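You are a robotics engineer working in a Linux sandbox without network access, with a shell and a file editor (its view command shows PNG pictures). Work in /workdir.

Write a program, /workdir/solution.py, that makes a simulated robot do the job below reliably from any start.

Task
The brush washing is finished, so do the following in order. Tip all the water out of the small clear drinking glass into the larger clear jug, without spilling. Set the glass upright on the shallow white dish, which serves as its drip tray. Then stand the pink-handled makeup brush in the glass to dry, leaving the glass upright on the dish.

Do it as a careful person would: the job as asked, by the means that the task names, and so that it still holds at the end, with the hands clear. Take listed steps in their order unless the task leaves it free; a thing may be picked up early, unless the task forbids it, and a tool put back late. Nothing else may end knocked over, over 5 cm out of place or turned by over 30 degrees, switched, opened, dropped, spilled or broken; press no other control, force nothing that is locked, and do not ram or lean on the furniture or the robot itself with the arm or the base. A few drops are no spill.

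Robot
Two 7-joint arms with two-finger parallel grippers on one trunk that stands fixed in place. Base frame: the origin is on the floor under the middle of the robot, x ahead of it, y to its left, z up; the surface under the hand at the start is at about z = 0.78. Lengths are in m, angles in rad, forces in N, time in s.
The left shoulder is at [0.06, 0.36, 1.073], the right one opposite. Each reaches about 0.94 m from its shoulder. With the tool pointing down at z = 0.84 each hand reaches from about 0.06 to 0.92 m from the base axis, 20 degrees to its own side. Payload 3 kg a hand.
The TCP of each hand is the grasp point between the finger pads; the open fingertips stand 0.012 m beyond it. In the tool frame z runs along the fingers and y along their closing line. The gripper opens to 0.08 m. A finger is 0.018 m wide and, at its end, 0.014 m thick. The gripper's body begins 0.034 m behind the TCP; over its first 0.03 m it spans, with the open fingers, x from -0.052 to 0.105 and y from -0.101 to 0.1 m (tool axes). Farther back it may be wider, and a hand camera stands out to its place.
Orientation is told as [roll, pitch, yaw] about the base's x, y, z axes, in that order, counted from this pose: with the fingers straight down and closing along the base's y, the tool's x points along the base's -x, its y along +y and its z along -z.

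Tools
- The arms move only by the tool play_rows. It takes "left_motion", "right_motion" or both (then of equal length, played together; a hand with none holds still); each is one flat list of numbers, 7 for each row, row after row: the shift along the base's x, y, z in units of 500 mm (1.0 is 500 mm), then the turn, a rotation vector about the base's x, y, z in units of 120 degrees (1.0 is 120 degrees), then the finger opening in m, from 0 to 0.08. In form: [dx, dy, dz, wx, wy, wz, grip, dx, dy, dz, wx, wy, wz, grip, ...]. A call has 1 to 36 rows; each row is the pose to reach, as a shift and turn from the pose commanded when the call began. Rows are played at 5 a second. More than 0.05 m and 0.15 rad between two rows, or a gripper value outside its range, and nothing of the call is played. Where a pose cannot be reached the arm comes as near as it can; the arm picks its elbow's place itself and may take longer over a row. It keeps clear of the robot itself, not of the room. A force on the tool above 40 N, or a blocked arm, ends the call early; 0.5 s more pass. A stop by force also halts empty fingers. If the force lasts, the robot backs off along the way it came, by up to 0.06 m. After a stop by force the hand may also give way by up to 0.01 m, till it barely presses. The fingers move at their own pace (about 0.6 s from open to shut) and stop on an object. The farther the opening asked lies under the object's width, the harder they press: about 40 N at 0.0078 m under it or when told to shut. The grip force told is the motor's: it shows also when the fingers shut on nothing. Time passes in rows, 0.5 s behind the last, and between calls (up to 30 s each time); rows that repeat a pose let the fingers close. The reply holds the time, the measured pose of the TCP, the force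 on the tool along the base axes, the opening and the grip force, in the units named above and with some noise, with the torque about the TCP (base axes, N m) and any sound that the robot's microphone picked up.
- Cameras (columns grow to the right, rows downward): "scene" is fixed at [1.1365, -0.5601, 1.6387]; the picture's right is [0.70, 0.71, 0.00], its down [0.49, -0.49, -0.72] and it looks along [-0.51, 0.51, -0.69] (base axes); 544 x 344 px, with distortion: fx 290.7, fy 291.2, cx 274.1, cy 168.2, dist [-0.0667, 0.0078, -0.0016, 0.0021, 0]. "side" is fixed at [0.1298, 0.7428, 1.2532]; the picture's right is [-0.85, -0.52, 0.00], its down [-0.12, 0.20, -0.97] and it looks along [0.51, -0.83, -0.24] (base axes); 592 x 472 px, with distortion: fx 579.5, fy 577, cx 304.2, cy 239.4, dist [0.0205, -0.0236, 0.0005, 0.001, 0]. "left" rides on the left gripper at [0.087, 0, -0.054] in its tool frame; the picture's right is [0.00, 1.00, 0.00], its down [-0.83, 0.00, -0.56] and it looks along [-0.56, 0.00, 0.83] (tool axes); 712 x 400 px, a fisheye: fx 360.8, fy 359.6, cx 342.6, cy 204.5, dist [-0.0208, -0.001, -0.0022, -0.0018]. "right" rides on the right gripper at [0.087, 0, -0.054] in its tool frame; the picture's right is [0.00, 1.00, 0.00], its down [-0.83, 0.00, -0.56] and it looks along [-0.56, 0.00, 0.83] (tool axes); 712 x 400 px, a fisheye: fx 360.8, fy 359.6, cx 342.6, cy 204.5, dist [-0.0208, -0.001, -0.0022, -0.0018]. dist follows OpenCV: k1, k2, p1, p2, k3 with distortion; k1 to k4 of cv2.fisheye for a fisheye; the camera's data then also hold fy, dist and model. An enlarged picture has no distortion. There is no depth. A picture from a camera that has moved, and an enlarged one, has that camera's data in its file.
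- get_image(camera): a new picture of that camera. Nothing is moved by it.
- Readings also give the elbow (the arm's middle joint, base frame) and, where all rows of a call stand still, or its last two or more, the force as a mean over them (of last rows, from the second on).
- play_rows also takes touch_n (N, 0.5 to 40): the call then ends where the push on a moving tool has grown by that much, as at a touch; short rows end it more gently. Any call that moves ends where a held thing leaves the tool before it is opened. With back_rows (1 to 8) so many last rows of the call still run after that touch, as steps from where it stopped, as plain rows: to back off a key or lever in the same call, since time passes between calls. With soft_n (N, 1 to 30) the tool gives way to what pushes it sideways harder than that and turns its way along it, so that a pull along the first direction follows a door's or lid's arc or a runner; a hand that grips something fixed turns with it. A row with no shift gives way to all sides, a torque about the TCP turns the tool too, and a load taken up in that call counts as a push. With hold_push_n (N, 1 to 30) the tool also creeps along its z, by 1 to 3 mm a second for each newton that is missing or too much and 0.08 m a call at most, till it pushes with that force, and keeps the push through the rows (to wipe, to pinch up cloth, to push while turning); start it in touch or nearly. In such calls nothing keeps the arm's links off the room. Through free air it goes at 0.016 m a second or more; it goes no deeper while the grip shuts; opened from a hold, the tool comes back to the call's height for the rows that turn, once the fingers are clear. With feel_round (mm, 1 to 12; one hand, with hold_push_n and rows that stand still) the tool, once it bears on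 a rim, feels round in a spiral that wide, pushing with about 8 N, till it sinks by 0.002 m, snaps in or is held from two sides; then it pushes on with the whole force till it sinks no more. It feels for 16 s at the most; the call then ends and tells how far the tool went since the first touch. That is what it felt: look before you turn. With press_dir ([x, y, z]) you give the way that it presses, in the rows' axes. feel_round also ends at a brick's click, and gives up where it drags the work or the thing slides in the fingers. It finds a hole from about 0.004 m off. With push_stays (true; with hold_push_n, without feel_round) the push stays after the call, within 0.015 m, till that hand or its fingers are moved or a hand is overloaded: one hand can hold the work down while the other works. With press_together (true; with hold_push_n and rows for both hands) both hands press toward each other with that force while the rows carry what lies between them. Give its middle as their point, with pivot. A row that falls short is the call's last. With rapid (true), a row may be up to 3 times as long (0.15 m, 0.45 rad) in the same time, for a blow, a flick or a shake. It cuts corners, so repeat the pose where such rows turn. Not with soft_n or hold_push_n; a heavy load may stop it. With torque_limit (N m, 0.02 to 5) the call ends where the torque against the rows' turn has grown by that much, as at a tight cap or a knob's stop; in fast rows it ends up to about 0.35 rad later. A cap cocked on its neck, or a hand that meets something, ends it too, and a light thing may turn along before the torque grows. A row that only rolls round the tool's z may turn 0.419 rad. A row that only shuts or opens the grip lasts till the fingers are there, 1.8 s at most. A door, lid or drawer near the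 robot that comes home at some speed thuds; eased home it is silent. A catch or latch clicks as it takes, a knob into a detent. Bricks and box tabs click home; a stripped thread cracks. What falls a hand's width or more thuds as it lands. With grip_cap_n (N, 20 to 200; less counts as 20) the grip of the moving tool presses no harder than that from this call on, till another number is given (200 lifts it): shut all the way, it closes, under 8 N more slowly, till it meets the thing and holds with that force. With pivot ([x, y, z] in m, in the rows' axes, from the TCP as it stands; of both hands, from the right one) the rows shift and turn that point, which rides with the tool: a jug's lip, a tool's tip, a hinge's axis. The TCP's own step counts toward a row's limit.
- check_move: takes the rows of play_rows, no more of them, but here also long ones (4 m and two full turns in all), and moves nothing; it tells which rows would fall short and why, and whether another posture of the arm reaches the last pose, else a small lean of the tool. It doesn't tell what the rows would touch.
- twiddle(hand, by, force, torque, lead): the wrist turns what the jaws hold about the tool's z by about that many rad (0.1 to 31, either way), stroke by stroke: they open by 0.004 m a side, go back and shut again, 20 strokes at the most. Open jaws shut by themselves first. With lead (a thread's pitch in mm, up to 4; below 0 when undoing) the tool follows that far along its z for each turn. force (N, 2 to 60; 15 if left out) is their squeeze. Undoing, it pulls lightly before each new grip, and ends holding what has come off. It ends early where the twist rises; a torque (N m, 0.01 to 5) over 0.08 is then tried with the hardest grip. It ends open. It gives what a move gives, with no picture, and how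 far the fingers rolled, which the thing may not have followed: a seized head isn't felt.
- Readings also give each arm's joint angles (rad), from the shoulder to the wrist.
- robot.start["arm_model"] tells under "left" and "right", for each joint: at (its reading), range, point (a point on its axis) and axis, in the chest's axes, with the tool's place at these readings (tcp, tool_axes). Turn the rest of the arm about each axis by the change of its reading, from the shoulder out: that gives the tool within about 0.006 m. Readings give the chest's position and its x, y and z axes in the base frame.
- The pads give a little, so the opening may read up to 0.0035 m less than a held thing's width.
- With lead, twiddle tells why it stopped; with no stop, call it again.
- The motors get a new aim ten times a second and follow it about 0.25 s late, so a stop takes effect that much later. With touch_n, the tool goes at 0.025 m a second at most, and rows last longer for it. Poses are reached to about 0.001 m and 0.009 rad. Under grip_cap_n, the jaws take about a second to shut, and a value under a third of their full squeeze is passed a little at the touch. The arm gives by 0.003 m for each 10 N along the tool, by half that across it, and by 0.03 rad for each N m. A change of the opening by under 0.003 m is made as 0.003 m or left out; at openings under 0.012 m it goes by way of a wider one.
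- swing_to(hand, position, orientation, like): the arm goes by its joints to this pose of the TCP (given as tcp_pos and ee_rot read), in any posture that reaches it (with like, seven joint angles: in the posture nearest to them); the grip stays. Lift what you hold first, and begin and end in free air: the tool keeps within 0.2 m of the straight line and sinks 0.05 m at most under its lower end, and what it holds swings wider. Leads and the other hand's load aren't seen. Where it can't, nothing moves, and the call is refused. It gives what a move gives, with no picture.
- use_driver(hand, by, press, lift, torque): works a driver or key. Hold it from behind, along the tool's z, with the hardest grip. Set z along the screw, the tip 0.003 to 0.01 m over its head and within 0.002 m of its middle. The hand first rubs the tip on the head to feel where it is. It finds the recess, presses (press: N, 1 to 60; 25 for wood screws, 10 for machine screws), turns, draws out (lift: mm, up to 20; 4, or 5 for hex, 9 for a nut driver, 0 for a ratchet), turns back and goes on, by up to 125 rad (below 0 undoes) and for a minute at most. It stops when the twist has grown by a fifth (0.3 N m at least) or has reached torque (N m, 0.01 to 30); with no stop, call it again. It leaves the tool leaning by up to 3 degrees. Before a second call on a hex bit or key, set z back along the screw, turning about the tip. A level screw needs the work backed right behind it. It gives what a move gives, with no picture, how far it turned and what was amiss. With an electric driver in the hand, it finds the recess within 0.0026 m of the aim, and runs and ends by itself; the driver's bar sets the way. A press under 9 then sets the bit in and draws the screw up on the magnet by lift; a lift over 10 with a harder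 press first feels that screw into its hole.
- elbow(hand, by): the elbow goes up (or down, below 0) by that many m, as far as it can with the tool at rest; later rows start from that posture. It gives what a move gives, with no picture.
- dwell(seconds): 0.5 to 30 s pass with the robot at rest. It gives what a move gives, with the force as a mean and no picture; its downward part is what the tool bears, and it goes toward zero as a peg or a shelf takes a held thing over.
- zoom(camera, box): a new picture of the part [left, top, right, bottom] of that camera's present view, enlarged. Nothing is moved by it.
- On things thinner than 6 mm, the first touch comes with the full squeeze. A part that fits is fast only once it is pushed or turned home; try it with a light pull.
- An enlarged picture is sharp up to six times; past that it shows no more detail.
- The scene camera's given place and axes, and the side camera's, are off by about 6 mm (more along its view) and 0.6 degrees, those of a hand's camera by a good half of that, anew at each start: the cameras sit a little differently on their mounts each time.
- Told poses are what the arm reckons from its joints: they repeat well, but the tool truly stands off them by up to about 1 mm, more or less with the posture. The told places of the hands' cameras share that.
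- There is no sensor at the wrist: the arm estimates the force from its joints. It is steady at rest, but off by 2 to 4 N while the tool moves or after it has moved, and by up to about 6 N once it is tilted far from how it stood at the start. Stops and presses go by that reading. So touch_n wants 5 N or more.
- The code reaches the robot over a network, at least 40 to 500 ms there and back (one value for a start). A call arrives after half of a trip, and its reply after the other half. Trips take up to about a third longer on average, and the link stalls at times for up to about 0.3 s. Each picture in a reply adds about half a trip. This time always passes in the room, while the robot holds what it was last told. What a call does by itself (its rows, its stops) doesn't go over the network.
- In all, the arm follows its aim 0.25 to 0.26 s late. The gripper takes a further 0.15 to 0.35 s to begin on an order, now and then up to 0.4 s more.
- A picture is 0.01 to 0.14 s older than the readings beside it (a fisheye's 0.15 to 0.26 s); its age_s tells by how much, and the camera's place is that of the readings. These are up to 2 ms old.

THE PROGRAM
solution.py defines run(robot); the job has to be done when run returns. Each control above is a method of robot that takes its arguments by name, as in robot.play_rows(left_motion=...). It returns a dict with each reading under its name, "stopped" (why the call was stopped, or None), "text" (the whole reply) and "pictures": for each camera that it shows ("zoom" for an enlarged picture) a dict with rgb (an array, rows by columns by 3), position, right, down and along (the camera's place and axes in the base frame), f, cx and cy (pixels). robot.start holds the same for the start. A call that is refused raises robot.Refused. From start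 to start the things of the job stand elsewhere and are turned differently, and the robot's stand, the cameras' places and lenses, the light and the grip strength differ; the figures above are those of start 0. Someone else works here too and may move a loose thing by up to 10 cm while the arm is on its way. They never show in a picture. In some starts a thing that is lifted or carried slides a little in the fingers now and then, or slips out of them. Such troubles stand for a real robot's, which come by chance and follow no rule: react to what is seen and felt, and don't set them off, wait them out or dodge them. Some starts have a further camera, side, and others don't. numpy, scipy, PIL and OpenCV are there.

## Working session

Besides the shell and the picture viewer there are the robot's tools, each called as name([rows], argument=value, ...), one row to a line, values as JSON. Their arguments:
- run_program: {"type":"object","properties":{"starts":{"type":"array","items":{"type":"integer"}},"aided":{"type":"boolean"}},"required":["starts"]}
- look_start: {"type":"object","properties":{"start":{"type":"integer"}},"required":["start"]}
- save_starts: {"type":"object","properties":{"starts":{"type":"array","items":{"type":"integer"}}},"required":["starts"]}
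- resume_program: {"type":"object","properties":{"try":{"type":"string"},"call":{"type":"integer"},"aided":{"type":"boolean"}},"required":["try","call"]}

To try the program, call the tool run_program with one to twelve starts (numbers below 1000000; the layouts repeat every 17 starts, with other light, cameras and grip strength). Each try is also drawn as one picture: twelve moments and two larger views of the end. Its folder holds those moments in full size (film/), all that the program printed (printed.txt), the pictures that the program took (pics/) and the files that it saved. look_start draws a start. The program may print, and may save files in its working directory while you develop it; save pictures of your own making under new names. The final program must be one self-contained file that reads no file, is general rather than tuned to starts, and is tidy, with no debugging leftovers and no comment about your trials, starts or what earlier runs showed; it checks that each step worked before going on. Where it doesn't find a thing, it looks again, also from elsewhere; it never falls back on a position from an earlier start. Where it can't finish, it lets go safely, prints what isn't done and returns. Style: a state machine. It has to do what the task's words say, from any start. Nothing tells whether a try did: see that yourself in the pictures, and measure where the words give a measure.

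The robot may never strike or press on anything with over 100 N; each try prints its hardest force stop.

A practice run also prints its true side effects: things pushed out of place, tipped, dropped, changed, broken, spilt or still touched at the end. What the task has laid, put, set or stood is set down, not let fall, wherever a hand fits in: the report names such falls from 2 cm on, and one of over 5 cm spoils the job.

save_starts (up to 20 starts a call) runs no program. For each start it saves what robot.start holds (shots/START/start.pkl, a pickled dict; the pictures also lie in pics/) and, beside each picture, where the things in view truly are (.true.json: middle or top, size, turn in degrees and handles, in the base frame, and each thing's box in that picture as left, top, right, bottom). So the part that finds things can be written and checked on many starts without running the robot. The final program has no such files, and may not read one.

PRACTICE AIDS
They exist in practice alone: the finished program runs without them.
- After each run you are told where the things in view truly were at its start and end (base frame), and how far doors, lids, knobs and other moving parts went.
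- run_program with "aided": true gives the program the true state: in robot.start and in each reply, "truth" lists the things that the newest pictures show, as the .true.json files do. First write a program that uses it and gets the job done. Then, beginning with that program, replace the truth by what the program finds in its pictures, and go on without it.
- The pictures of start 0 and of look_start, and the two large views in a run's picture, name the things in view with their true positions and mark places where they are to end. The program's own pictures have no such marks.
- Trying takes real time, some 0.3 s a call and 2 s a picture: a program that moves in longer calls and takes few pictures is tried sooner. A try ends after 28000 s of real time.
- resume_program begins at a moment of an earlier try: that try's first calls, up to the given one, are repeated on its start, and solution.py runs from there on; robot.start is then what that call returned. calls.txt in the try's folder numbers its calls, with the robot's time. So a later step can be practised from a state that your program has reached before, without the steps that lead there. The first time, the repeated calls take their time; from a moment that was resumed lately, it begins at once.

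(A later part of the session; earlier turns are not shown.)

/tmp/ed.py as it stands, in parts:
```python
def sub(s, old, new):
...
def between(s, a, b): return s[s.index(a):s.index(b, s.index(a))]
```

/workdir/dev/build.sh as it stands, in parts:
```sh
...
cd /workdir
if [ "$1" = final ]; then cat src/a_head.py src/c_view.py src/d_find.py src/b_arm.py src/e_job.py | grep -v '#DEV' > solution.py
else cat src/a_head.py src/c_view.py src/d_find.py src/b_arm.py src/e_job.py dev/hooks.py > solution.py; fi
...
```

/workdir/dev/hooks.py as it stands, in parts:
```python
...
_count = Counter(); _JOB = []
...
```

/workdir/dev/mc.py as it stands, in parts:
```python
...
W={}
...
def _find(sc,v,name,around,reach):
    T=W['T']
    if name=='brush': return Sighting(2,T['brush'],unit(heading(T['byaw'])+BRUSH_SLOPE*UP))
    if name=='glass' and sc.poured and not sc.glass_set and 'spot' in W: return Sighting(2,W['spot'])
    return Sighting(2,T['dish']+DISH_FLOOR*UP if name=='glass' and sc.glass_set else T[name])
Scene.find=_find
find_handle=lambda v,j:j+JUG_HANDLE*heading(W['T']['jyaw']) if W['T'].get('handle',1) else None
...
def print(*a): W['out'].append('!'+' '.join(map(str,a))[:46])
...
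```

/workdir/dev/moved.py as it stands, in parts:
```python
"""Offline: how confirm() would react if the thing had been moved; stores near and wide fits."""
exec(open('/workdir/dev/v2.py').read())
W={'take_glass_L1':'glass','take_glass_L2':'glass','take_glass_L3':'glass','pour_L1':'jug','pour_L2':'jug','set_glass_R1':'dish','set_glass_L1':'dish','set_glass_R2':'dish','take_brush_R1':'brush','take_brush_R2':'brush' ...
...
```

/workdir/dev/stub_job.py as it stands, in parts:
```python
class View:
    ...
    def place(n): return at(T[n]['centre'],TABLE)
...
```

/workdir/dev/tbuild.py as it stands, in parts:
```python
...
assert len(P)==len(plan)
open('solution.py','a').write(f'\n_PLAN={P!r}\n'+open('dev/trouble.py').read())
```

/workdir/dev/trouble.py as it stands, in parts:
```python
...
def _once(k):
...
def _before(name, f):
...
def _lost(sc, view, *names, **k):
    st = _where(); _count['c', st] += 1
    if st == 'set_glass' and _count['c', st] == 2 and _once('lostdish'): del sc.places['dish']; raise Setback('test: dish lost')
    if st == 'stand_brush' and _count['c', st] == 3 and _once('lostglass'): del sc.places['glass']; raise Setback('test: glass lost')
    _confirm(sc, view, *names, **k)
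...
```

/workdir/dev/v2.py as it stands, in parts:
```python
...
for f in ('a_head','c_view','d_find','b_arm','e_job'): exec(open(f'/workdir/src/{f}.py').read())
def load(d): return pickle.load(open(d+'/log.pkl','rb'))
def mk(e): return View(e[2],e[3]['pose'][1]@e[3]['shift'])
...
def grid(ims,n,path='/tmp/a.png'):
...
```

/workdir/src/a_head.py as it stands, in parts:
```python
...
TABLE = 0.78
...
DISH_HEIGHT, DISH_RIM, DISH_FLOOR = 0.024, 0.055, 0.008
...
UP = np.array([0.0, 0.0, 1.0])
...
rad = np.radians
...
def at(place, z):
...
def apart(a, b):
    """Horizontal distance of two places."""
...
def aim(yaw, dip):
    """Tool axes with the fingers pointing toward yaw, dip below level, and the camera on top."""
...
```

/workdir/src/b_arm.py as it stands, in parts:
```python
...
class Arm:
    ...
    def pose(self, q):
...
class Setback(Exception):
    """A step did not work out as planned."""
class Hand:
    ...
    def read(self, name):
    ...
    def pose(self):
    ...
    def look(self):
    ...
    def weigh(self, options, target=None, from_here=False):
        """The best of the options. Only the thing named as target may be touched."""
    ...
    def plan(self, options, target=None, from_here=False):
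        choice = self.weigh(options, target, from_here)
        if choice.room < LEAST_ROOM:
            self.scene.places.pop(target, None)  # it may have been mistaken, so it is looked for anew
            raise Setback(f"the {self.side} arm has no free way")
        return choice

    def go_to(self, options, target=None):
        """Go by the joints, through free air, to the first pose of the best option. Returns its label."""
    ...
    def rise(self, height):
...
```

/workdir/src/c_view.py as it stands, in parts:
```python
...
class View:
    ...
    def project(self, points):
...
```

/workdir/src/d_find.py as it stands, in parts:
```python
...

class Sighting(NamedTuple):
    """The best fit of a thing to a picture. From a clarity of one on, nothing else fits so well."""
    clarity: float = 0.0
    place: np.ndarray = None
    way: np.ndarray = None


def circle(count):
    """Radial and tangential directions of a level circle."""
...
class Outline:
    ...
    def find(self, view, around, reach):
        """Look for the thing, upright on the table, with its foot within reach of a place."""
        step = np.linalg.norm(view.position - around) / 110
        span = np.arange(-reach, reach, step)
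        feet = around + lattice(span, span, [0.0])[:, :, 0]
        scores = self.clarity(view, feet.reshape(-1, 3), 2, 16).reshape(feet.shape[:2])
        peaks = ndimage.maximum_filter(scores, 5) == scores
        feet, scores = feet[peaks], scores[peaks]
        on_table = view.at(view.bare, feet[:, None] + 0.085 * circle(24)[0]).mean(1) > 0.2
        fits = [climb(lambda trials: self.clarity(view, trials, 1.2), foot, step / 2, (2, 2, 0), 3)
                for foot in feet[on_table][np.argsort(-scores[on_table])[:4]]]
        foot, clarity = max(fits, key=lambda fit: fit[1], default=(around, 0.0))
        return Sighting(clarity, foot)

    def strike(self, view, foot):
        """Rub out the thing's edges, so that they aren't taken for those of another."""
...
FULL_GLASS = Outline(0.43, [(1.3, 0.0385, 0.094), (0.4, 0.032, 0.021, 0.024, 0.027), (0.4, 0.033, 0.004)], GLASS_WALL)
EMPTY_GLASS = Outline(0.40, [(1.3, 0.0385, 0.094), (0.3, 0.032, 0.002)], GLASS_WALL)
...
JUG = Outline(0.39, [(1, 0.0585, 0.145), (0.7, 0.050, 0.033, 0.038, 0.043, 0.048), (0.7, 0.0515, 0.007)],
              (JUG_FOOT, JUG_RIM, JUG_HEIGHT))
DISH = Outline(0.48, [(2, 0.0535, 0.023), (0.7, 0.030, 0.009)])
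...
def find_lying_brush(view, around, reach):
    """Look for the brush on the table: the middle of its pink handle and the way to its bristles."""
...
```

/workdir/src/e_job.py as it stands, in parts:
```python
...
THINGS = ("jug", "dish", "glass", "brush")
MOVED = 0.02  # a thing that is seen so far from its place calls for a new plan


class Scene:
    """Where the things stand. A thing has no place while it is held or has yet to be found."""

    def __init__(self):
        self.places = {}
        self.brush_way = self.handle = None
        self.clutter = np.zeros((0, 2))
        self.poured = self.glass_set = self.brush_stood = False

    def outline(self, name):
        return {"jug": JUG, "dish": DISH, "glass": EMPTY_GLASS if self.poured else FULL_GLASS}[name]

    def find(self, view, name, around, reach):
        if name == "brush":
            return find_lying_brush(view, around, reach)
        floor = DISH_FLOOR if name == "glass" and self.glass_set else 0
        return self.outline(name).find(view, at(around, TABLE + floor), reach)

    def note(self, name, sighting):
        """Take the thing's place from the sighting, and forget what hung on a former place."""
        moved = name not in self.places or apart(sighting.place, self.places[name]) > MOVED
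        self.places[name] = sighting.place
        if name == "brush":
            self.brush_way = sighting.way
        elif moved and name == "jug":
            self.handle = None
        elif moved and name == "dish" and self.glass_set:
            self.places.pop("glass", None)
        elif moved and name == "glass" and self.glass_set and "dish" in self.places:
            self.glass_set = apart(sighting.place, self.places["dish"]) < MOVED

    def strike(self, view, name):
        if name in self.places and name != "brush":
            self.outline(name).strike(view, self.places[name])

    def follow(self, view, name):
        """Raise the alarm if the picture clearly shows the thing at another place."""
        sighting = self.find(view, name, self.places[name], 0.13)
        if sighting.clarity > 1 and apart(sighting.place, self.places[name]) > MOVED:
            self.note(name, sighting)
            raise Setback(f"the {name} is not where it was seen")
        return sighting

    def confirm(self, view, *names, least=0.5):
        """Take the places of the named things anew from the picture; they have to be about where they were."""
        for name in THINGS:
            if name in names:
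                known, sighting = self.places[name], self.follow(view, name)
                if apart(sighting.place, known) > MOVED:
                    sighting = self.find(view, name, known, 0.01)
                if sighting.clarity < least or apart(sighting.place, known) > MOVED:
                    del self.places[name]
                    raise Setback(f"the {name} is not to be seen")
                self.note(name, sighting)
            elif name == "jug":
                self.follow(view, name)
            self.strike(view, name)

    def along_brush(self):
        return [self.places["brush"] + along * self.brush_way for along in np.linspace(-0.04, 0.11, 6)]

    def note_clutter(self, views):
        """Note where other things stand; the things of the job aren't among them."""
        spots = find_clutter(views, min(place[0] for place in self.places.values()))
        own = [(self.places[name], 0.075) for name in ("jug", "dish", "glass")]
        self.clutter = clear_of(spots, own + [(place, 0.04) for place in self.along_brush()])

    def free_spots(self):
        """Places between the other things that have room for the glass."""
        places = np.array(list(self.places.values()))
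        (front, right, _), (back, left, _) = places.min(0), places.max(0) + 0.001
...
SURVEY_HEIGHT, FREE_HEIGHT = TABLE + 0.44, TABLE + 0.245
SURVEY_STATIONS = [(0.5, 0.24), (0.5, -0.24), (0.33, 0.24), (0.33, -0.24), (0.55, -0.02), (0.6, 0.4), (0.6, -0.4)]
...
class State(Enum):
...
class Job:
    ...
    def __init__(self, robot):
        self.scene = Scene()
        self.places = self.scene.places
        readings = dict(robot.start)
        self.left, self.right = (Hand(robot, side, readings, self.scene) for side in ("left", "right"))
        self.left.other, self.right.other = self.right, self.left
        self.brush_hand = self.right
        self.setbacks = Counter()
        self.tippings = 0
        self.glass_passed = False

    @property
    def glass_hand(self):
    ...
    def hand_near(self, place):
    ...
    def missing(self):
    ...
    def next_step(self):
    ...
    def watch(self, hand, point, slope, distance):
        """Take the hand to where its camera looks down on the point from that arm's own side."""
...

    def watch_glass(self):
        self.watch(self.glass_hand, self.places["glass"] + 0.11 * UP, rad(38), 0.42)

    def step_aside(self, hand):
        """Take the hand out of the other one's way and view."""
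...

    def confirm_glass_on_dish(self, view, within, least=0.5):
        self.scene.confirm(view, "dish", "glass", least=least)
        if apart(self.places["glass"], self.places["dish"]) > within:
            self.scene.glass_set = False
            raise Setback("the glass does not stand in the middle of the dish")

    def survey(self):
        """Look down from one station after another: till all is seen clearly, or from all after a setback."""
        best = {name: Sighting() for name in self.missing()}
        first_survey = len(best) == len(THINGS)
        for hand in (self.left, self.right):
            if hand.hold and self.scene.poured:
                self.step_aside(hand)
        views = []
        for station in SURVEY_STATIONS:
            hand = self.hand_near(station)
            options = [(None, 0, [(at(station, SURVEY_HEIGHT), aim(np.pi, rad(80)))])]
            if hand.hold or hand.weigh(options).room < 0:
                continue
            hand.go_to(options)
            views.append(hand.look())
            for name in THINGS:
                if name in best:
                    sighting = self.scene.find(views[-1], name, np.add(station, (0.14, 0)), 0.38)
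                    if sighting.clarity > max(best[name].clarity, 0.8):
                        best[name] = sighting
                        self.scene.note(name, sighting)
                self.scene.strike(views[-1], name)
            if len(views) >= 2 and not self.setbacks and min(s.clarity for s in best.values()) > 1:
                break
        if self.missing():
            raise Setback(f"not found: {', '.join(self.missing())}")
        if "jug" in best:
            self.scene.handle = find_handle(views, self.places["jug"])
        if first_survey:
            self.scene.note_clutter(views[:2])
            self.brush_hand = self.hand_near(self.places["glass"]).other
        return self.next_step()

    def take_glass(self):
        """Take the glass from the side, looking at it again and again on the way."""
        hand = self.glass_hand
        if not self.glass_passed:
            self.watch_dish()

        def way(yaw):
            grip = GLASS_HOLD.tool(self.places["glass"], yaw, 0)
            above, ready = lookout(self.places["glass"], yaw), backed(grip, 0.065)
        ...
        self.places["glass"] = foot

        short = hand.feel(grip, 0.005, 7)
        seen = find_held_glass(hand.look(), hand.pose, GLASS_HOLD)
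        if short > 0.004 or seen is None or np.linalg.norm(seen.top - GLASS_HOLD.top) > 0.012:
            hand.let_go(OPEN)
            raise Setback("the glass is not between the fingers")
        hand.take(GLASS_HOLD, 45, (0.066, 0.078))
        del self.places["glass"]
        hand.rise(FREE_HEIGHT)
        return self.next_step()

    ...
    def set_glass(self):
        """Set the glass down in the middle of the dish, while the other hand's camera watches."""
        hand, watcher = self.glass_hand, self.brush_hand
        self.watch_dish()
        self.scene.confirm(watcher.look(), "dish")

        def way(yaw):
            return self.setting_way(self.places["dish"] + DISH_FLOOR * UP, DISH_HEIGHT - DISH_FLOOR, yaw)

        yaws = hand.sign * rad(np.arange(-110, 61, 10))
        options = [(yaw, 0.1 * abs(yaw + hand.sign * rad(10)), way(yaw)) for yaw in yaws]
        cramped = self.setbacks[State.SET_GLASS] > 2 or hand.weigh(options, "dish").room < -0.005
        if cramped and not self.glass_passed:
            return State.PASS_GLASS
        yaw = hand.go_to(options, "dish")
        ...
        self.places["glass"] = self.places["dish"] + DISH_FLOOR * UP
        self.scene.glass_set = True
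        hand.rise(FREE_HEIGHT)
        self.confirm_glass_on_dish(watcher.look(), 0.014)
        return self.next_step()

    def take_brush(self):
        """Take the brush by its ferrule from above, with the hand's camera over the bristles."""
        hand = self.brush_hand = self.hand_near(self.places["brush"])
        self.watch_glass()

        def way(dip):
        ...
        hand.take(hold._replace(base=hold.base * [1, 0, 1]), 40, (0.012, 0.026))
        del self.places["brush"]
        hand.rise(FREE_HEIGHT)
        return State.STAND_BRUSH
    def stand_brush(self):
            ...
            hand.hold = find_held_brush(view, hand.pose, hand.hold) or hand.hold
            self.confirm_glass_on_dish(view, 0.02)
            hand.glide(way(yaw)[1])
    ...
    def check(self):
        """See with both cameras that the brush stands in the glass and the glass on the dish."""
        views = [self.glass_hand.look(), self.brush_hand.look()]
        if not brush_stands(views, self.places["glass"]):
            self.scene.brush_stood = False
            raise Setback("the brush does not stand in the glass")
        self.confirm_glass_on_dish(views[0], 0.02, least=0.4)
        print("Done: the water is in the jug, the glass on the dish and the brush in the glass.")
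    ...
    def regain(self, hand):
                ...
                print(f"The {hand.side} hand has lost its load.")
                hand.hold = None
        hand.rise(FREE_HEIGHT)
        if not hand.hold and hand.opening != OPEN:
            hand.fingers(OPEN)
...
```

```bash
cd /workdir; cat > /tmp/e2.py <<'E'
import sys; sys.path.insert(0,'/tmp')
from ed import *
s=open('src/e_job.py').read()
s=sub(s,between(s,'MOVED = 0.02','    def strike(self, view, name):'),'''MOVED = 0.02  # a thing that is seen so far from its place calls for a new plan
CENTRED = 0.016  # so near to the middle of the dish, the glass stands on its floor


class Scene:
    """Where the things stand. A thing has no place while it is held or has yet to be found."""

    def __init__(self):
        self.places = {}
        self.brush_way = self.handle = None
        self.clutter = np.zeros((0, 2))
        self.poured = self.brush_stood = False

    def over_dish(self, place, within):
        return "dish" in self.places and apart(place, self.places["dish"]) < within

    @property
    def glass_set(self):
        return self.poured and "glass" in self.places and self.over_dish(self.places["glass"], CENTRED)

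    def outline(self, name):
        return {"jug": JUG, "dish": DISH, "glass": EMPTY_GLASS if self.poured else FULL_GLASS}[name]

    def find(self, view, name, around, reach):
        if name == "brush":
            return find_lying_brush(view, around, reach)
        floor = DISH_FLOOR if name == "glass" and self.poured and self.over_dish(around, DISH_RIM) else 0
        return self.outline(name).find(view, at(around, TABLE + floor), reach)

    def note(self, name, sighting):
        if name == "brush":
            self.brush_way = sighting.way
        if name == "jug" and name in self.places and apart(sighting.place, self.places[name]) > MOVED:
            self.handle = None
        self.places[name] = sighting.place

    def forget(self, *names):
        for name in names:
            self.places.pop(name, None)

''')
s=sub(s,between(s,'    def follow(self, view, name):','    def along_brush'),'''    def follow(self, view, name):
        """The best fit of the thing at its place. Raises the alarm if it shows far more clearly beside it."""
        known = self.places[name]
        near, rival = (self.find(view, name, known, reach) for reach in (0.01, 0.13))
        fits = [fit for fit in (near, rival) if apart(fit.place, known) <= MOVED]
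        here = max(fits, key=lambda fit: fit.clarity, default=Sighting())
        if rival.clarity > max(1, 1.25 * here.clarity) and apart(rival.place, known) < 0.14:
            self.note(name, rival)
            raise Setback(f"the {name} is not where it was seen")
        return here

    def confirm(self, view, *names, least=0.5):
        """Take the places of the named things anew from the picture; they have to be about where they were."""
        for name in THINGS:
            if name in names:
                sighting = self.follow(view, name)
                if sighting.clarity < least:
                    self.forget(name)
                    raise Setback(f"the {name} is not to be seen")
                self.note(name, sighting)
            elif name == "jug":
                self.follow(view, name)
            self.strike(view, name)

    def confirm_glass_on_dish(self, view, least=0.5):
        """If the picture doesn't show the glass on the dish, both are to be looked for anew."""
        try:
            self.confirm(view, "dish", "glass", least=least)
            if not self.glass_set:
                raise Setback("the glass does not stand in the middle of the dish")
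        except Setback:
            self.forget("dish", "glass")
            raise

''')
s=sub(s,between(s,'    def confirm_glass_on_dish(self, view, within','    def take_glass(self):'),'''    def survey(self):
        """Look down from one station after another: till all is seen clearly, or from all after a setback."""
        seen = {name: [] for name in self.missing()}
        if self.glass_hand.hold and self.scene.poured:
            self.step_aside(self.glass_hand)
        views = []
        for station in SURVEY_STATIONS:
            hand = self.hand_near(station)
            options = [(None, 0, [(at(station, SURVEY_HEIGHT), aim(np.pi, rad(80)))])]
            if hand.hold or hand.weigh(options).room < 0:
                continue
            hand.go_to(options)
            views.append(hand.look())
            for name in THINGS:
                if name in seen:
                    seen[name].append(self.scene.find(views[-1], name, np.add(station, (0.14, 0)), 0.38))
                    best = best_borne_out(seen[name])
                    if best.clarity > LEAST_CLARITY:
                        self.scene.note(name, best)
                self.scene.strike(views[-1], name)
            clear = all(best_borne_out(sightings).clarity > 1 for sightings in seen.values())
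            if clear and len(views) >= 2 and not self.setbacks:
                break
        if "jug" in seen and "jug" in self.places:
            self.scene.handle = find_handle(views, self.places["jug"])
        if self.missing():
            raise Setback(f"not found: {', '.join(self.missing())}")
        if not self.surveyed:
            self.scene.note_clutter(views[:2])
            self.brush_hand = self.hand_near(self.places["glass"]).other
            self.surveyed = True
        return self.next_step()

''')
s=sub(s,"        self.glass_passed = False\n","        self.surveyed = self.glass_passed = False\n")
s=sub(s,'''    def watch_glass(self):
        self.watch(self.glass_hand, self.places["glass"] + 0.11 * UP, rad(38), 0.42)''','''    def watch_glass(self, hand):
        self.watch(hand, self.places["glass"] + 0.11 * UP, rad(38), 0.42)''')
s=sub(s,'''        self.scene.glass_set = True
        hand.rise(FREE_HEIGHT)
        self.confirm_glass_on_dish(watcher.look(), 0.014)''','''        hand.rise(FREE_HEIGHT)
        self.scene.confirm_glass_on_dish(watcher.look())''')
s=sub(s,'''self.hand_near(self.places["brush"])
        self.watch_glass()''','''self.hand_near(self.places["brush"])
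        self.watch_glass(hand.other)''')
s=sub(s,'''        self.watch_glass()
        self.confirm_glass_on_dish(watcher.look(), 0.02)''','''        self.watch_glass(watcher)
        self.scene.confirm_glass_on_dish(watcher.look())''')
s=sub(s,"            self.confirm_glass_on_dish(view, 0.02)","            self.scene.confirm_glass_on_dish(view)")
s=sub(s,'''        views = [self.glass_hand.look(), self.brush_hand.look()]
''','''        views = []
        for hand in (self.glass_hand, self.brush_hand):
            self.watch_glass(hand)
            views.append(hand.look())
''')
s=sub(s,"self.confirm_glass_on_dish(views[0], 0.02, least=0.4)","self.scene.confirm_glass_on_dish(views[0], least=0.4)")
s=s.replace('        del self.places["glass"]\n','        self.scene.forget("glass")\n').replace('        del self.places["brush"]\n','        self.scene.forget("brush")\n')
open('src/e_job.py','w').write(s)

s=open('src/b_arm.py').read()
s=sub(s,"self.scene.places.pop(target, None)  #","self.scene.forget(target)  #")
open('src/b_arm.py','w').write(s)

s=open('src/d_find.py').read()
s=sub(s,'''class Sighting(NamedTuple):
    """The best fit of a thing to a picture. From a clarity of one on, nothing else fits so well."""
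    clarity: float = 0.0
    place: np.ndarray = None
    way: np.ndarray = None
''','''LEAST_CLARITY = 0.8  # of a thing that is looked for all over the table


class Sighting(NamedTuple):
    """The best fit of a thing to a picture. From a clarity of one on, hardly anything else fits so well."""
    clarity: float = 0.0
    place: np.ndarray = None
    way: np.ndarray = None


def best_borne_out(sightings):
    """The clearest of the sightings at the place that most of them agree on."""
    def credit(one):
        alike = [other for other in sightings if apart(other.place, one.place) < 0.025]
        return one.clarity + sum(max(other.clarity - LEAST_CLARITY, 0) for other in alike if other is not one)

    return max(sightings, key=credit)
''')
open('src/d_find.py','w').write(s)
s=open('dev/mc.py').read()
s=sub(s,"""    if name=='glass' and sc.poured and not sc.glass_set and 'spot' in W: return Sighting(2,W['spot'])
    return Sighting(2,T['dish']+DISH_FLOOR*UP if name=='glass' and sc.glass_set else T[name])""","""    if name=='glass' and sc.poured: return Sighting(2,sc.places.get('glass',W.get('spot',T['dish'])))
    return Sighting(2,T[name])""")
open('dev/mc.py','w').write(s)
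E
python /tmp/e2.py; grep -n "glass_set\|watch_glass" src/e_job.py; export OMP_NUM_THREADS=1 OPENBLAS_NUM_THREADS=1; (timeout 520 python dev/mc.py 0 0 "range(9)" > /tmp/mc_a.txt 2>&1 &) ; timeout 520 python dev/mc.py 0 0 "range(9,17)" > /tmp/mc_b.txt 2>&1; sleep 12; cat /tmp/mc_a.txt /tmp/mc_b.txt | sed -E 's/ [0-9.]+s( \||$)/\1/g' | cut -c1-60,150-
```

```text
23:    def glass_set(self):
78:            if not self.glass_set:
204:        if self.brush_hand.hold and not self.scene.glass_set:
212:        if not self.scene.glass_set:
228:    def watch_glass(self, hand):
423:        self.watch_glass(hand.other)
450:        self.watch_glass(watcher)
480:            self.watch_glass(hand)
528:                 "setting the glass on the dish": self.scene.glass_set,
0 True t100 take_gl:-40 c0.4 r70 s0.39 | pour:-105 c0.1 r70 34
1 True t102 take_gl:-40 c0.5 r70 s0.41 | pour:-105 c0.1 r70 4
2 True t100 take_gl:-50 c0.5 r70 s0.31 | pour:-115 c0.1 r70 
3 True t102 take_gl:-40 c0.5 r69 s0.35 | pour:-105 c0.1 r70 7
4 True t99 take_gl:-40 c0.5 r70 s0.36 | pour:-130 c0.2 r70 s35
5 True t101 take_gl:-30 c0.5 r70 s0.35 | pour:-120 c0.2 r70 
6 True t100 take_gl:-40 c0.5 r70 s0.38 | pour:-105 c0.2 r70 .38
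7 True t101 take_gl:-50 c0.5 r70 s0.35 | pour:-105 c0.1 r70 56
9 True t100 take_gl:-40 c0.4 r70 s0.34 | pour:-110 c0.1 r70 22
10 True t102 take_gl:-40 c0.5 r56 s0.39 | pour:-100 c0.1 r70.39
11 True t106 take_gl:-40 c0.5 r43 s0.35 | pour:-105 c0.1 r70.37
12 True t104 take_gl:-40 c0.4 r70 s0.45 | pour:-100 c0.1 r70
13 True t103 take_gl:-40 c0.5 r59 s0.41 | pour:-125 c0.2 r70
14 True t104 take_gl:-40 c0.6 r62 s0.41 | pour:-100 c0.2 r6250
15 True t106 take_gl:-40 c0.4 r70 s0.34 | pour:-135 c0.2 r708 | stand_b:62 c0.5 r75 s0.63
16 True t102 take_gl:-40 c0.5 r70 s0.41 | pour:-105 c0.2 r7056
bad 0 of 8
```

```bash
cd /workdir; cat > /tmp/e3.py <<'E'
import sys; sys.path.insert(0,'/tmp')
from ed import *
s=open('src/d_find.py').read()
s=sub(s,'''        return one.clarity + sum(max(other.clarity - LEAST_CLARITY, 0) for other in alike if other is not one)
''','''        return sum(max(other.clarity - LEAST_CLARITY, 0) for other in alike), one.clarity
''')
open('src/d_find.py','w').write(s)
s=open('src/e_job.py').read()
s=sub(s,'''        if name == "jug" and name in self.places and apart(sighting.place, self.places[name]) > MOVED:''','''        if name == "jug" and (name not in self.places or apart(sighting.place, self.places[name]) > MOVED):''')
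open('src/e_job.py','w').write(s)
s=open('dev/trouble.py').read()
s=sub(s,"""    if st == 'stand_brush' and _count['c', st] == 3 and _once('lostglass')""","""    if st == 'check' and _once('lostcheck'): raise Setback('test: check')
    if st == 'set_glass' and len(names) == 2 and _once('lostset'): raise Setback('test: set')
    if st == 'stand_brush' and _count['c', st] == 3 and _once('lostglass')""")
s+='''
_before('survey', lambda j: _once('all') and j.setbacks.update([State.END]))
'''
open('dev/trouble.py','w').write(s)
E
python /tmp/e3.py; python dev/tbuild.py "{2:'pass', 7:'all lostdish lostglass', 9:'all lostset lostcheck', 14:'all lostglass lostcheck', 4:'all off', 16:'all lostset'}"
```

```text
1428 solution.py
```

run_program(starts=[2,7,9,14,4,16], aided=true)

```text
start 2: the program ran to its end; ended at 186 s after 97 calls; force stops 0; side effects: none; picture: runs/027_start2/film.png
truly, at the start (base frame, m): rinse glass middle [0.564, 0.358, 0.828], turned -140.0 degrees; water jug middle [0.667, 0.08, 0.852], turned -46.0 degrees; trinket dish middle [0.586, -0.179, 0.792], turned -53.0 degrees; makeup brush middle [0.755, -0.307, 0.796], turned 89.0 degrees
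truly, at the end (base frame, m): rinse glass middle [0.588, -0.179, 0.836], turned -110.0 degrees; water jug middle [0.667, 0.08, 0.852], turned -46.0 degrees; trinket dish middle [0.587, -0.179, 0.792], turned -53.0 degrees; makeup brush middle [0.591, -0.167, 0.87], turned 69.0 degrees; polish cap middle [0.83, 0.07, 0.821], turned 90.0 degrees; nail polish middle [0.83, 0.07, 0.805], turned 90.0 degrees; lipstick cap middle [0.84, 0.23, 0.83], turned 90.0 degrees; lipstick middle [0.84, 0.23, 0.814], turned 90.0 degrees; lipstick cap middle [0.89, 0.15, 0.83], turned 90.0 degrees; middle table drawer middle [0.719, 0.049, 0.671], slid to 0.0 (shut 0.0, open 0.33); lipstick middle [0.89, 0.15, 0.814], turned 90.0 degrees; polish cap middle [0.92, 0.05, 0.821], turned 110.0 degrees
truly, parts that move: left table drawer slides from 0 (shut) to 330 (open) mm: 0 at the start, 0 to 0 on the way, 0 at the end; middle table drawer slides from 0 (shut) to 330 (open) mm: 0 at the start, 0 to 0 on the way, 0 at the end; powder compact lid turns from 0 (shut) to 115 (open) degrees: -0 at the start, -0 to -0 on the way, -0 at the end; glass cleaner trigger turns from 0 (shut) to 20 (open) degrees: -0 at the start, -0 to -0 on the way, -0 at the end; soap pump slides from 0 (shut) to 13 (open) mm: -0 at the start, -0 to -0 on the way, -0 at the end
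Done: the water is in the jug, the glass on the dish and the brush in the glass.

start 7: the program ran to its end; ended at 286 s after 142 calls; force stops 0; side effects: none; picture: runs/027_start7/film.png
truly, at the start (base frame, m): rinse glass middle [0.564, 0.322, 0.828], turned 110.0 degrees; water jug middle [0.677, -0.007, 0.852], turned -27.0 degrees; trinket dish middle [0.665, -0.246, 0.792], turned -170.0 degrees; makeup brush middle [0.702, -0.561, 0.796], turned -25.0 degrees
truly, at the end (base frame, m): rinse glass middle [0.667, -0.247, 0.836], turned 152.0 degrees; water jug middle [0.677, -0.007, 0.852], turned -27.0 degrees; trinket dish middle [0.667, -0.247, 0.792], turned -169.0 degrees; makeup brush middle [0.677, -0.239, 0.87], turned 47.0 degrees; polish cap middle [0.83, 0.02, 0.821], turned 90.0 degrees; nail polish middle [0.83, 0.02, 0.805], turned 90.0 degrees; lipstick cap middle [0.89, 0.1, 0.83], turned 90.0 degrees; polish cap middle [0.92, 0.0, 0.821], turned 110.0 degrees; lipstick cap middle [0.84, 0.18, 0.83], turned 90.0 degrees; right table drawer middle [0.719, -0.63, 0.671], slid to 0.0 (shut 0.0, open 0.33); makeup brush middle [0.89, -0.13, 0.796], turned 176.0 degrees; lipstick middle [0.89, 0.1, 0.814], turned 90.0 degrees; lipstick middle [0.84, 0.18, 0.814], turned 90.0 degrees; nail polish middle [0.92, 0.0, 0.805], turned 110.0 degrees
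truly, parts that move: left table drawer slides from 0 (shut) to 330 (open) mm: 0 at the start, 0 to 0 on the way, 0 at the end; middle table drawer slides from 0 (shut) to 330 (open) mm: 0 at the start, 0 to 0 on the way, 0 at the end; powder compact lid turns from 0 (shut) to 115 (open) degrees: -0 at the start, -0 to -0 on the way, -0 at the end; right table drawer slides from 0 (shut) to 330 (open) mm: 0 at the start, 0 to 0 on the way, 0 at the end; iron heat dial turns from 0 (shut) to 270 (open) degrees: 0 at the start, 0 to 0 on the way, 0 at the end; soap pump slides from 0 (shut) to 13 (open) mm: -0 at the start, -0 to -0 on the way, -0 at the end
SET_GLASS: test: dish lost
STAND_BRUSH: test: glass lost
Done: the water is in the jug, the glass on the dish and the brush in the glass.

start 9: the program ran to its end; ended at 200 s after 110 calls; force stops 0; side effects: none; picture: runs/027_start9/film.png
truly, at the start (base frame, m): rinse glass middle [0.518, 0.459, 0.828], turned 106.0 degrees; water jug middle [0.359, 0.127, 0.852], turned -177.0 degrees; trinket dish middle [0.353, -0.261, 0.792], turned 88.0 degrees; makeup brush middle [0.313, -0.427, 0.796], turned -80.0 degrees; polish cap middle [0.58, 0.12, 0.821], turned 90.0 degrees; makeup brush middle [0.64, -0.03, 0.796], turned 176.0 degrees; polish cap middle [0.67, 0.1, 0.821], turned 110.0 degrees
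truly, at the end (base frame, m): rinse glass middle [0.354, -0.261, 0.836], turned 141.0 degrees; water jug middle [0.359, 0.127, 0.852], turned -177.0 degrees; trinket dish middle [0.354, -0.261, 0.792], turned 87.0 degrees; makeup brush middle [0.313, -0.427, 0.796], turned -80.0 degrees; glass cleaner trigger middle [0.853, 0.47, 1.005], turned to -0.0 degrees (shut 0.0, open 20.0); right table drawer middle [0.469, -0.53, 0.671], slid to 0.0 (shut 0.0, open 0.33); lipstick cap middle [0.59, 0.28, 0.83], turned 90.0 degrees; lipstick cap middle [0.7, 0.31, 0.83], turned 90.0 degrees; swivel mirror middle [1.012, 0.4, 1.3], turned to 0.0 degrees (shut 0.0, open 15.0); lipstick middle [0.59, 0.28, 0.814], turned 90.0 degrees; lipstick middle [0.7, 0.31, 0.814], turned 90.0 degrees; lipstick cap middle [0.64, 0.2, 0.83], turned 90.0 degrees; microfiber cloth middle [0.675, 0.49, 0.791], its own corners [[0.743, 0.381, 0.783], [0.763, 0.614, 0.784], [0.583, 0.601, 0.783], [0.604, 0.363, 0.785]], 69% lying open; lid middle [0.79, 0.3, 0.828], turned -90.0 degrees
truly, parts that move: soap pump slides from 0 (shut) to 13 (open) mm: -0 at the start, -0 to -0 on the way, -0 at the end; glass cleaner trigger turns from 0 (shut) to 20 (open) degrees: -0 at the start, -0 to -0 on the way, -0 at the end; swivel mirror turns from 0 (shut) to 15 (open) degrees: 0 at the start, 0 to 0 on the way, 0 at the end; right table drawer slides from 0 (shut) to 330 (open) mm: 0 at the start, 0 to 0 on the way, 0 at the end; powder compact lid turns from 0 (shut) to 115 (open) degrees: -0 at the start, -0 to -0 on the way, -0 at the end; middle table drawer slides from 0 (shut) to 330 (open) mm: 0 at the start, 0 to 0 on the way, 0 at the end
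SET_GLASS: test: set
TAKE_GLASS: the glass is not between the fingers
TAKE_GLASS: the glass is not between the fingers
TAKE_GLASS: the glass is not where it was seen
TAKE_GLASS: the left arm has no free way
TAKE_GLASS: the left arm has no free way
Not done: setting the glass on the dish; standing the brush in the glass

start 14: the program ran to its end; ended at 291 s after 150 calls; force stops 0; side effects: none; picture: runs/027_start14/film.png
truly, at the start (base frame, m): rinse glass middle [0.743, 0.315, 0.828], turned -133.0 degrees; water jug middle [0.74, 0.027, 0.852], turned -166.0 degrees; trinket dish middle [0.628, -0.139, 0.792], turned -24.0 degrees; makeup brush middle [0.807, -0.284, 0.796], turned 30.0 degrees
truly, at the end (base frame, m): rinse glass middle [0.629, -0.139, 0.836], turned -102.0 degrees; water jug middle [0.74, 0.027, 0.852], turned -166.0 degrees; trinket dish middle [0.628, -0.139, 0.792], turned -23.0 degrees; makeup brush middle [0.642, -0.134, 0.87], turned 2.0 degrees; polish cap middle [0.88, 0.07, 0.821], turned 90.0 degrees; nail polish middle [0.88, 0.07, 0.805], turned 90.0 degrees; lipstick cap middle [0.89, 0.23, 0.83], turned 90.0 degrees
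truly, parts that move: left table drawer slides from 0 (shut) to 330 (open) mm: 0 at the start, 0 to 0 on the way, 0 at the end; middle table drawer slides from 0 (shut) to 330 (open) mm: 0 at the start, 0 to 0 on the way, 0 at the end; powder compact lid turns from 0 (shut) to 115 (open) degrees: -0 at the start, -0 to -0 on the way, -0 at the end; soap pump slides from 0 (shut) to 13 (open) mm: -0 at the start, -0 to -0 on the way, -0 at the end; right table drawer slides from 0 (shut) to 330 (open) mm: 0 at the start, 0 to 0 on the way, 0 at the end
STAND_BRUSH: test: glass lost
CHECK: test: check
Done: the water is in the jug, the glass on the dish and the brush in the glass.

start 4: the program ran to its end; ended at 240 s after 126 calls; force stops 0; side effects: none; picture: runs/027_start4/film.png
truly, at the start (base frame, m): rinse glass middle [0.717, 0.464, 0.828], turned -1.0 degrees; water jug middle [0.594, 0.087, 0.852], turned -25.0 degrees; trinket dish middle [0.603, -0.199, 0.792], turned -62.0 degrees; makeup brush middle [0.594, -0.442, 0.796], turned -91.0 degrees
truly, at the end (base frame, m): rinse glass middle [0.606, -0.199, 0.836], turned 12.0 degrees; water jug middle [0.594, 0.087, 0.852], turned -25.0 degrees; trinket dish middle [0.605, -0.198, 0.792], turned -63.0 degrees; makeup brush middle [0.618, -0.197, 0.871], turned -7.0 degrees; polish cap middle [0.83, 0.12, 0.821], turned 90.0 degrees; nail polish middle [0.83, 0.12, 0.805], turned 90.0 degrees
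truly, parts that move: left table drawer slides from 0 (shut) to 330 (open) mm: 0 at the start, 0 to 0 on the way, 0 at the end; glass cleaner trigger turns from 0 (shut) to 20 (open) degrees: -0 at the start, -0 to -0 on the way, -0 at the end; middle table drawer slides from 0 (shut) to 330 (open) mm: 0 at the start, 0 to 0 on the way, 0 at the end; powder compact lid turns from 0 (shut) to 115 (open) degrees: -0 at the start, -0 to -0 on the way, -0 at the end; right table drawer slides from 0 (shut) to 330 (open) mm: 0 at the start, 0 to 0 on the way, 0 at the end
SET_GLASS: the glass is not where it was seen
Done: the water is in the jug, the glass on the dish and the brush in the glass.

start 16: the program ran to its end; ended at 192 s after 96 calls; force stops 0; side effects: none; picture: runs/027_start16/film.png
truly, at the start (base frame, m): rinse glass middle [0.735, 0.447, 0.828], turned 145.0 degrees; water jug middle [0.725, 0.046, 0.852], turned 66.0 degrees; trinket dish middle [0.646, -0.181, 0.792], turned 103.0 degrees; makeup brush middle [0.676, -0.448, 0.796], turned 75.0 degrees
truly, at the end (base frame, m): rinse glass middle [0.648, -0.181, 0.836], turned 175.0 degrees; water jug middle [0.725, 0.046, 0.852], turned 66.0 degrees; trinket dish middle [0.648, -0.181, 0.792], turned 104.0 degrees; makeup brush middle [0.659, -0.175, 0.87], turned 32.0 degrees; polish cap middle [0.88, 0.07, 0.821], turned 90.0 degrees; nail polish middle [0.88, 0.07, 0.805], turned 90.0 degrees; right table drawer middle [0.769, -0.58, 0.671], slid to 0.0 (shut 0.0, open 0.33)
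truly, parts that move: left table drawer slides from 0 (shut) to 330 (open) mm: 0 at the start, 0 to 0 on the way, 0 at the end; glass cleaner trigger turns from 0 (shut) to 20 (open) degrees: -0 at the start, -0 to -0 on the way, -0 at the end; powder compact lid turns from 0 (shut) to 115 (open) degrees: -0 at the start, -0 to -0 on the way, -0 at the end; middle table drawer slides from 0 (shut) to 330 (open) mm: 0 at the start, 0 to 0 on the way, 0 at the end; right table drawer slides from 0 (shut) to 330 (open) mm: 0 at the start, 0 to 0 on the way, 0 at the end
SET_GLASS: test: set
Done: the water is in the jug, the glass on the dish and the brush in the glass.
```

```bash
cd /workdir; awk '/^LOOK/{l=$2} /find/&&l~/survey/{print l,$0} /PRINT/{print}' runs/027_start9/dbg.txt | cut -c1-100 | sed -n '29,70p'; echo; echo false fits over 0.75; for s in 7 9 14 4 16; do awk -v s=$s '/^LOOK/{l=$2} /find/&&l~/survey/&&$4>0.75&&/err/{split($0,a,"err"); gsub(/[\[\]]/," ",a[2]); split(a[2],e," "); if (e[1]*e[1]+e[2]*e[2]>625) print s,l,$0}' runs/027_start$s/dbg.txt | cut -c1-100; done
```

```text
survey_R4    find_handle [0.2825 0.119  0.78  ]
PRINT SET_GLASS: test: set
survey_L4    find dish 0.38 0.90 [0.8066 0.3026 0.78  ]   err [452.6 563.6]
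survey_L4    find glass 0.38 1.15 [0.8888 0.041  0.78  ]   err [534.8 302. ]
survey_R5    find dish 0.38 0.90 [ 0.3554 -0.2612  0.78  ]   err [ 1.4 -0.2]
survey_R5    find glass 0.38 1.13 [ 0.3557 -0.2622  0.78  ]   err [ 1.7 -1.2]
survey_L5    find dish 0.38 0.71 [ 0.649  -0.1462  0.78  ]   err [295.  114.8]
survey_L5    find glass 0.38 0.80 [ 0.2252 -0.097   0.78  ]   err [-128.8  164. ]
survey_R6    find dish 0.38 1.24 [ 0.3531 -0.2615  0.78  ]   err [-0.9 -0.5]
survey_R6    find glass 0.38 1.08 [ 0.3547 -0.2615  0.78  ]   err [ 0.7 -0.5]
survey_R7    find dish 0.38 1.07 [0.9646 0.0501 0.78  ]   err [610.6 311.1]
survey_R7    find glass 0.38 1.26 [0.8926 0.0397 0.78  ]   err [538.6 300.7]
survey_L6    find dish 0.38 1.02 [0.8065 0.2948 0.78  ]   err [452.5 555.8]
survey_L6    find glass 0.38 1.35 [0.89   0.0303 0.78  ]   err [536.  291.3]
survey_R8    find dish 0.38 0.69 [ 1.1246 -0.5396  0.78  ]   err [ 770.6 -278.6]
survey_R8    find glass 0.38 0.77 [ 0.5859 -0.3292  0.78  ]   err [231.9 -68.2]
PRINT TAKE_GLASS: the glass is not between the fingers
PRINT TAKE_GLASS: the glass is not between the fingers
PRINT TAKE_GLASS: the glass is not where it was seen
PRINT TAKE_GLASS: the left arm has no free way
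survey_L7    find glass 0.38 1.22 [0.9271 0.0238 0.78  ]   err [573.1 284.8]
survey_R9    find glass 0.38 1.00 [ 0.3563 -0.2615  0.78  ]   err [ 2.3 -0.5]
survey_L8    find glass 0.38 0.80 [0.6621 0.1996 0.78  ]   err [308.1 460.6]
survey_R10    find glass 0.38 1.05 [ 0.3549 -0.2616  0.78  ]   err [ 0.9 -0.6]
survey_R11    find glass 0.38 1.20 [0.9292 0.0175 0.78  ]   err [575.2 278.5]
survey_L9    find glass 0.38 1.29 [0.9268 0.0082 0.78  ]   err [572.8 269.2]
survey_R12    find glass 0.38 0.80 [ 0.9533 -0.0387  0.78  ]   err [599.3 222.3]
PRINT TAKE_GLASS: the left arm has no free way
PRINT Not done: setting the glass on the dish; standing the brush in the glass

false fits over 0.75
7 survey_L3    find dish 0.38 0.78 [0.5647 0.3196 0.78  ]   err [-100.3  565.6]
9 survey_L1    find dish 0.38 0.89 [ 0.972  -0.0003  0.78  ]   err [619.  260.7]
9 survey_R1    find glass 0.38 0.78 [ 0.6389 -0.2424  0.78  ]   err [ 120.9 -701.4]
9 survey_R3    find dish 0.38 1.05 [0.964 0.049 0.78 ]   err [611. 310.]
9 survey_R3    find glass 0.38 1.01 [0.892  0.0398 0.78  ]   err [ 374.  -419.2]
9 survey_L3    find dish 0.38 1.02 [0.8083 0.2945 0.78  ]   err [455.3 555.5]
9 survey_L4    find dish 0.38 0.90 [0.8066 0.3026 0.78  ]   err [452.6 563.6]
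9 survey_L4    find glass 0.38 1.15 [0.8888 0.041  0.78  ]   err [534.8 302. ]
9 survey_L5    find glass 0.38 0.80 [ 0.2252 -0.097   0.78  ]   err [-128.8  164. ]
9 survey_R7    find dish 0.38 1.07 [0.9646 0.0501 0.78  ]   err [610.6 311.1]
9 survey_R7    find glass 0.38 1.26 [0.8926 0.0397 0.78  ]   err [538.6 300.7]
9 survey_L6    find dish 0.38 1.02 [0.8065 0.2948 0.78  ]   err [452.5 555.8]
9 survey_L6    find glass 0.38 1.35 [0.89   0.0303 0.78  ]   err [536.  291.3]
9 survey_R8    find glass 0.38 0.77 [ 0.5859 -0.3292  0.78  ]   err [231.9 -68.2]
9 survey_L7    find glass 0.38 1.22 [0.9271 0.0238 0.78  ]   err [573.1 284.8]
9 survey_L8    find glass 0.38 0.80 [0.6621 0.1996 0.78  ]   err [308.1 460.6]
9 survey_R11    find glass 0.38 1.20 [0.9292 0.0175 0.78  ]   err [575.2 278.5]
9 survey_L9    find glass 0.38 1.29 [0.9268 0.0082 0.78  ]   err [572.8 269.2]
9 survey_R12    find glass 0.38 0.80 [ 0.9533 -0.0387  0.78  ]   err [599.3 222.3]
14 survey_L2    find jug 0.38 0.82 [ 0.6093 -0.1165  0.78  ]   err [-143.8 -146.8]
14 survey_L3    find dish 0.38 0.78 [0.7709 0.3077 0.78  ]   err [142.9 446.7]
14 survey_R4    find jug 0.38 0.90 [ 0.6198 -0.1542  0.78  ]   err [-133.3 -184.5]
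14 survey_L4    find glass 0.38 0.89 [0.4603 0.5613 0.78  ]   err [-168.7  700.3]
14 survey_R6    find glass 0.38 0.80 [ 0.221  -0.4277  0.78  ]   err [-408.  -288.7]
14 survey_R10    find glass 0.38 0.80 [ 0.221  -0.4276  0.78  ]   err [-408.  -288.6]
14 survey_R11    find glass 0.38 0.78 [0.9489 0.106  0.78  ]   err [319.9 245. ]
4 survey_L3    find dish 0.38 0.83 [0.739  0.4704 0.78  ]   err [136.  669.4]
4 survey_R4    find jug 0.38 0.78 [ 0.5981 -0.2103  0.78  ]   err [  16.3 -303. ]
4 survey_L6    find glass 0.38 0.78 [0.9194 0.2347 0.78  ]   err [307.4 328.7]
```

```bash
cd /workdir; python - <<'E'
exec(open('/workdir/dev/v2.py').read())
L=load('runs/027_start9'); ims=[]
for n,c,o in (('survey_L6',[0.89,0.0303,.78],EMPTY_GLASS),('survey_L1',[0.89,0.0303,.78],FULL_GLASS)):
    e=[e for e in L if e[0]==n][0]; v=mk(e); im=e[2]['rgb'].copy()
    for x in v.project(np.array(c)+.0385*circle(16)[0]+.094*UP): cv2.circle(im,tuple(np.round(x).astype(int).tolist()),1,(255,0,0),-1)
    ims.append(im[...,::-1])
grid(ims,1)
for d in sorted(glob.glob('runs/*')):
    s=int(d.split('start')[1])
    if s%17!=9 or not os.path.exists(d+'/log.pkl'): continue
    try:
        out=[]
        for e in load(d)[:2]:
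            v=mk(e); out+=[o.find(v,np.array(c),.04).clarity for o,c in ((FULL_GLASS,[.518,.459,.78]),(FULL_GLASS,[.9,.03,.78]),(DISH,[.353,-.261,.78]),(DISH,[.807,.3,.78]),(DISH,[.965,.03,.78]))]
        print(d,np.round(out,2))
    except Exception as x: print(d,'n/a')
E
```

```text
runs/007_start9 n/a
runs/014_start9 [1.19 0.96 1.18 0.89 0.71 1.04 0.53 0.85 0.63 0.41]
runs/020_start9 [1.16 0.94 1.15 0.89 0.7  1.01 0.54 0.84 0.64 0.42]
runs/024_start9 [1.19 0.96 1.18 0.89 0.71 1.04 0.55 0.85 0.66 0.41]
runs/025_start9 [1.19 0.96 1.18 0.89 0.71 1.04 0.54 0.85 0.64 0.43]
runs/026_start9 [1.17 0.96 1.16 0.89 0.82 1.03 0.54 0.84 0.63 0.43]
runs/027_start9 [1.2  0.97 1.18 0.88 0.89 1.04 0.54 0.85 0.63 0.41]
```

View /tmp/a.png

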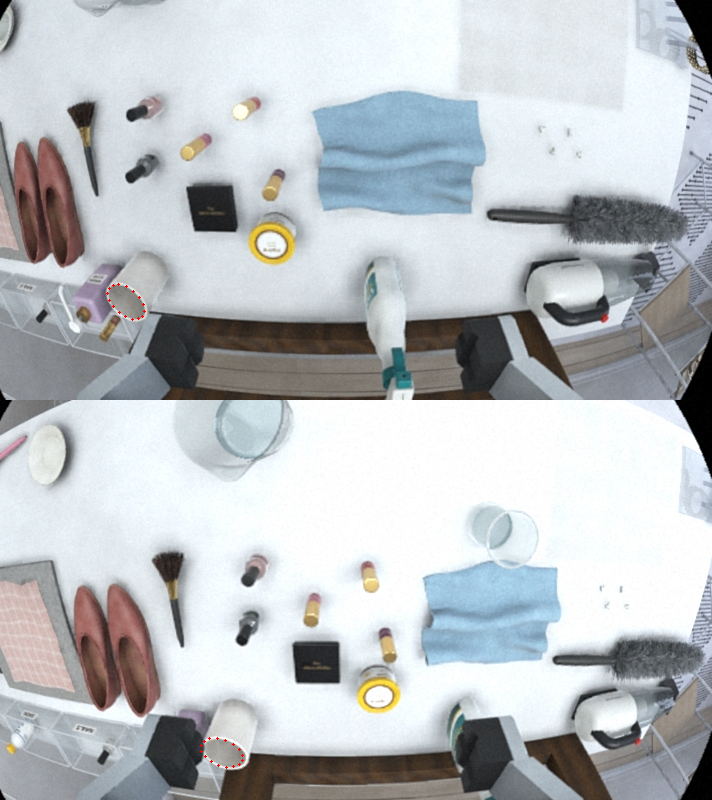

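```bash
cd /workdir; cat > /tmp/e4.py <<'E'
import sys; sys.path.insert(0,'/tmp')
from ed import *
s=open('src/d_find.py').read()
s=sub(s,'''LEAST_CLARITY = 0.8  # of a thing that is looked for all over the table
''','''LEAST_CLARITY = 0.8  # of a thing whose place isn't known
FARTHEST = 0.85  # what stands farther ahead is out of the arms' working reach
''')
s=sub(s,'''        peaks = ndimage.maximum_filter(scores, 5) == scores
''','''        peaks = (ndimage.maximum_filter(scores, 5) == scores) & (feet[..., 0] < FARTHEST)
''')
s=sub(s,'''        foot, clarity = max(fits, key=lambda fit: fit[1], default=(around, 0.0))
''','''        foot, clarity = max(fits, key=lambda fit: fit[1] * (fit[0][0] < FARTHEST), default=(around, 0.0))
''') if 0 else s
open('src/d_find.py','w').write(s)
s=open('src/e_job.py').read()
s=sub(s,'''        self.places = {}
''','''        self.places, self.last_places = {}, {}
''')
s=sub(s,'''    def note(self, name, sighting):''','''    def search(self, view, name, ahead, misses):
        """Look for a missing thing. Others on the table are round too, so a round one is sought near its last place."""
        if name in self.last_places and name != "brush":
            return self.find(view, name, self.last_places[name], 0.15 + 0.06 * misses)
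        return self.find(view, name, ahead, 0.38)

    def note(self, name, sighting):''')
s=sub(s,'''            self.places.pop(name, None)
''','''            if name in self.places:
                self.last_places[name] = self.places.pop(name)
''')
s=sub(s,'''                    seen[name].append(self.scene.find(views[-1], name, np.add(station, (0.14, 0)), 0.38))
''','''                    seen[name].append(self.scene.search(views[-1], name, ahead, self.setbacks[State.SURVEY]))
''')
s=sub(s,'''            views.append(hand.look())
            for name in THINGS:''','''            views.append(hand.look())
            ahead = np.add(station, (0.14, 0))
            for name in THINGS:''')
s=sub(s,'''                hand.hold = None
        hand.rise''','''                hand.hold = None
                self.scene.last_places["glass" if hand is self.glass_hand else "brush"] = hand.pose[0]
        hand.rise''')
open('src/e_job.py','w').write(s)
E
python /tmp/e4.py; python - <<'E'
exec(open('/workdir/dev/v2.py').read())
for e in load('runs/027_start9'):
    if e[0].startswith('survey'):
        v=mk(e); st=e[3]['pose'][0][:2]+(.14,0)
        print(e[0],[(round(r.clarity,2),r.place[:2].round(2).tolist()) for r in (o.find(v,at(st,TABLE),.38) for o in (FULL_GLASS,EMPTY_GLASS,DISH))])
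    if e[0]=='survey_R4': break
E
```

```text
survey_L1 [(1.2, [0.52, 0.46]), (1.23, [0.52, 0.46]), (0.88, [0.81, 0.3])]
survey_R1 [(0.8, [0.38, 0.08]), (1.09, [0.38, 0.07]), (1.23, [0.38, 0.14])]
survey_L2 [(1.17, [0.52, 0.46]), (1.23, [0.52, 0.46]), (0.85, [0.38, 0.12])]
survey_R2 [(1.03, [0.35, -0.27]), (1.2, [0.35, -0.27]), (1.43, [0.35, -0.26])]
survey_R3 [(0.62, [0.7, 0.17]), (0.85, [0.7, 0.17]), (0.76, [0.81, 0.32])]
survey_L3 [(1.15, [0.52, 0.46]), (1.07, [0.52, 0.46]), (1.02, [0.81, 0.29])]
survey_R4 [(0.65, [0.59, -0.73]), (0.76, [0.59, -0.33]), (0.54, [0.65, -0.16])]
```

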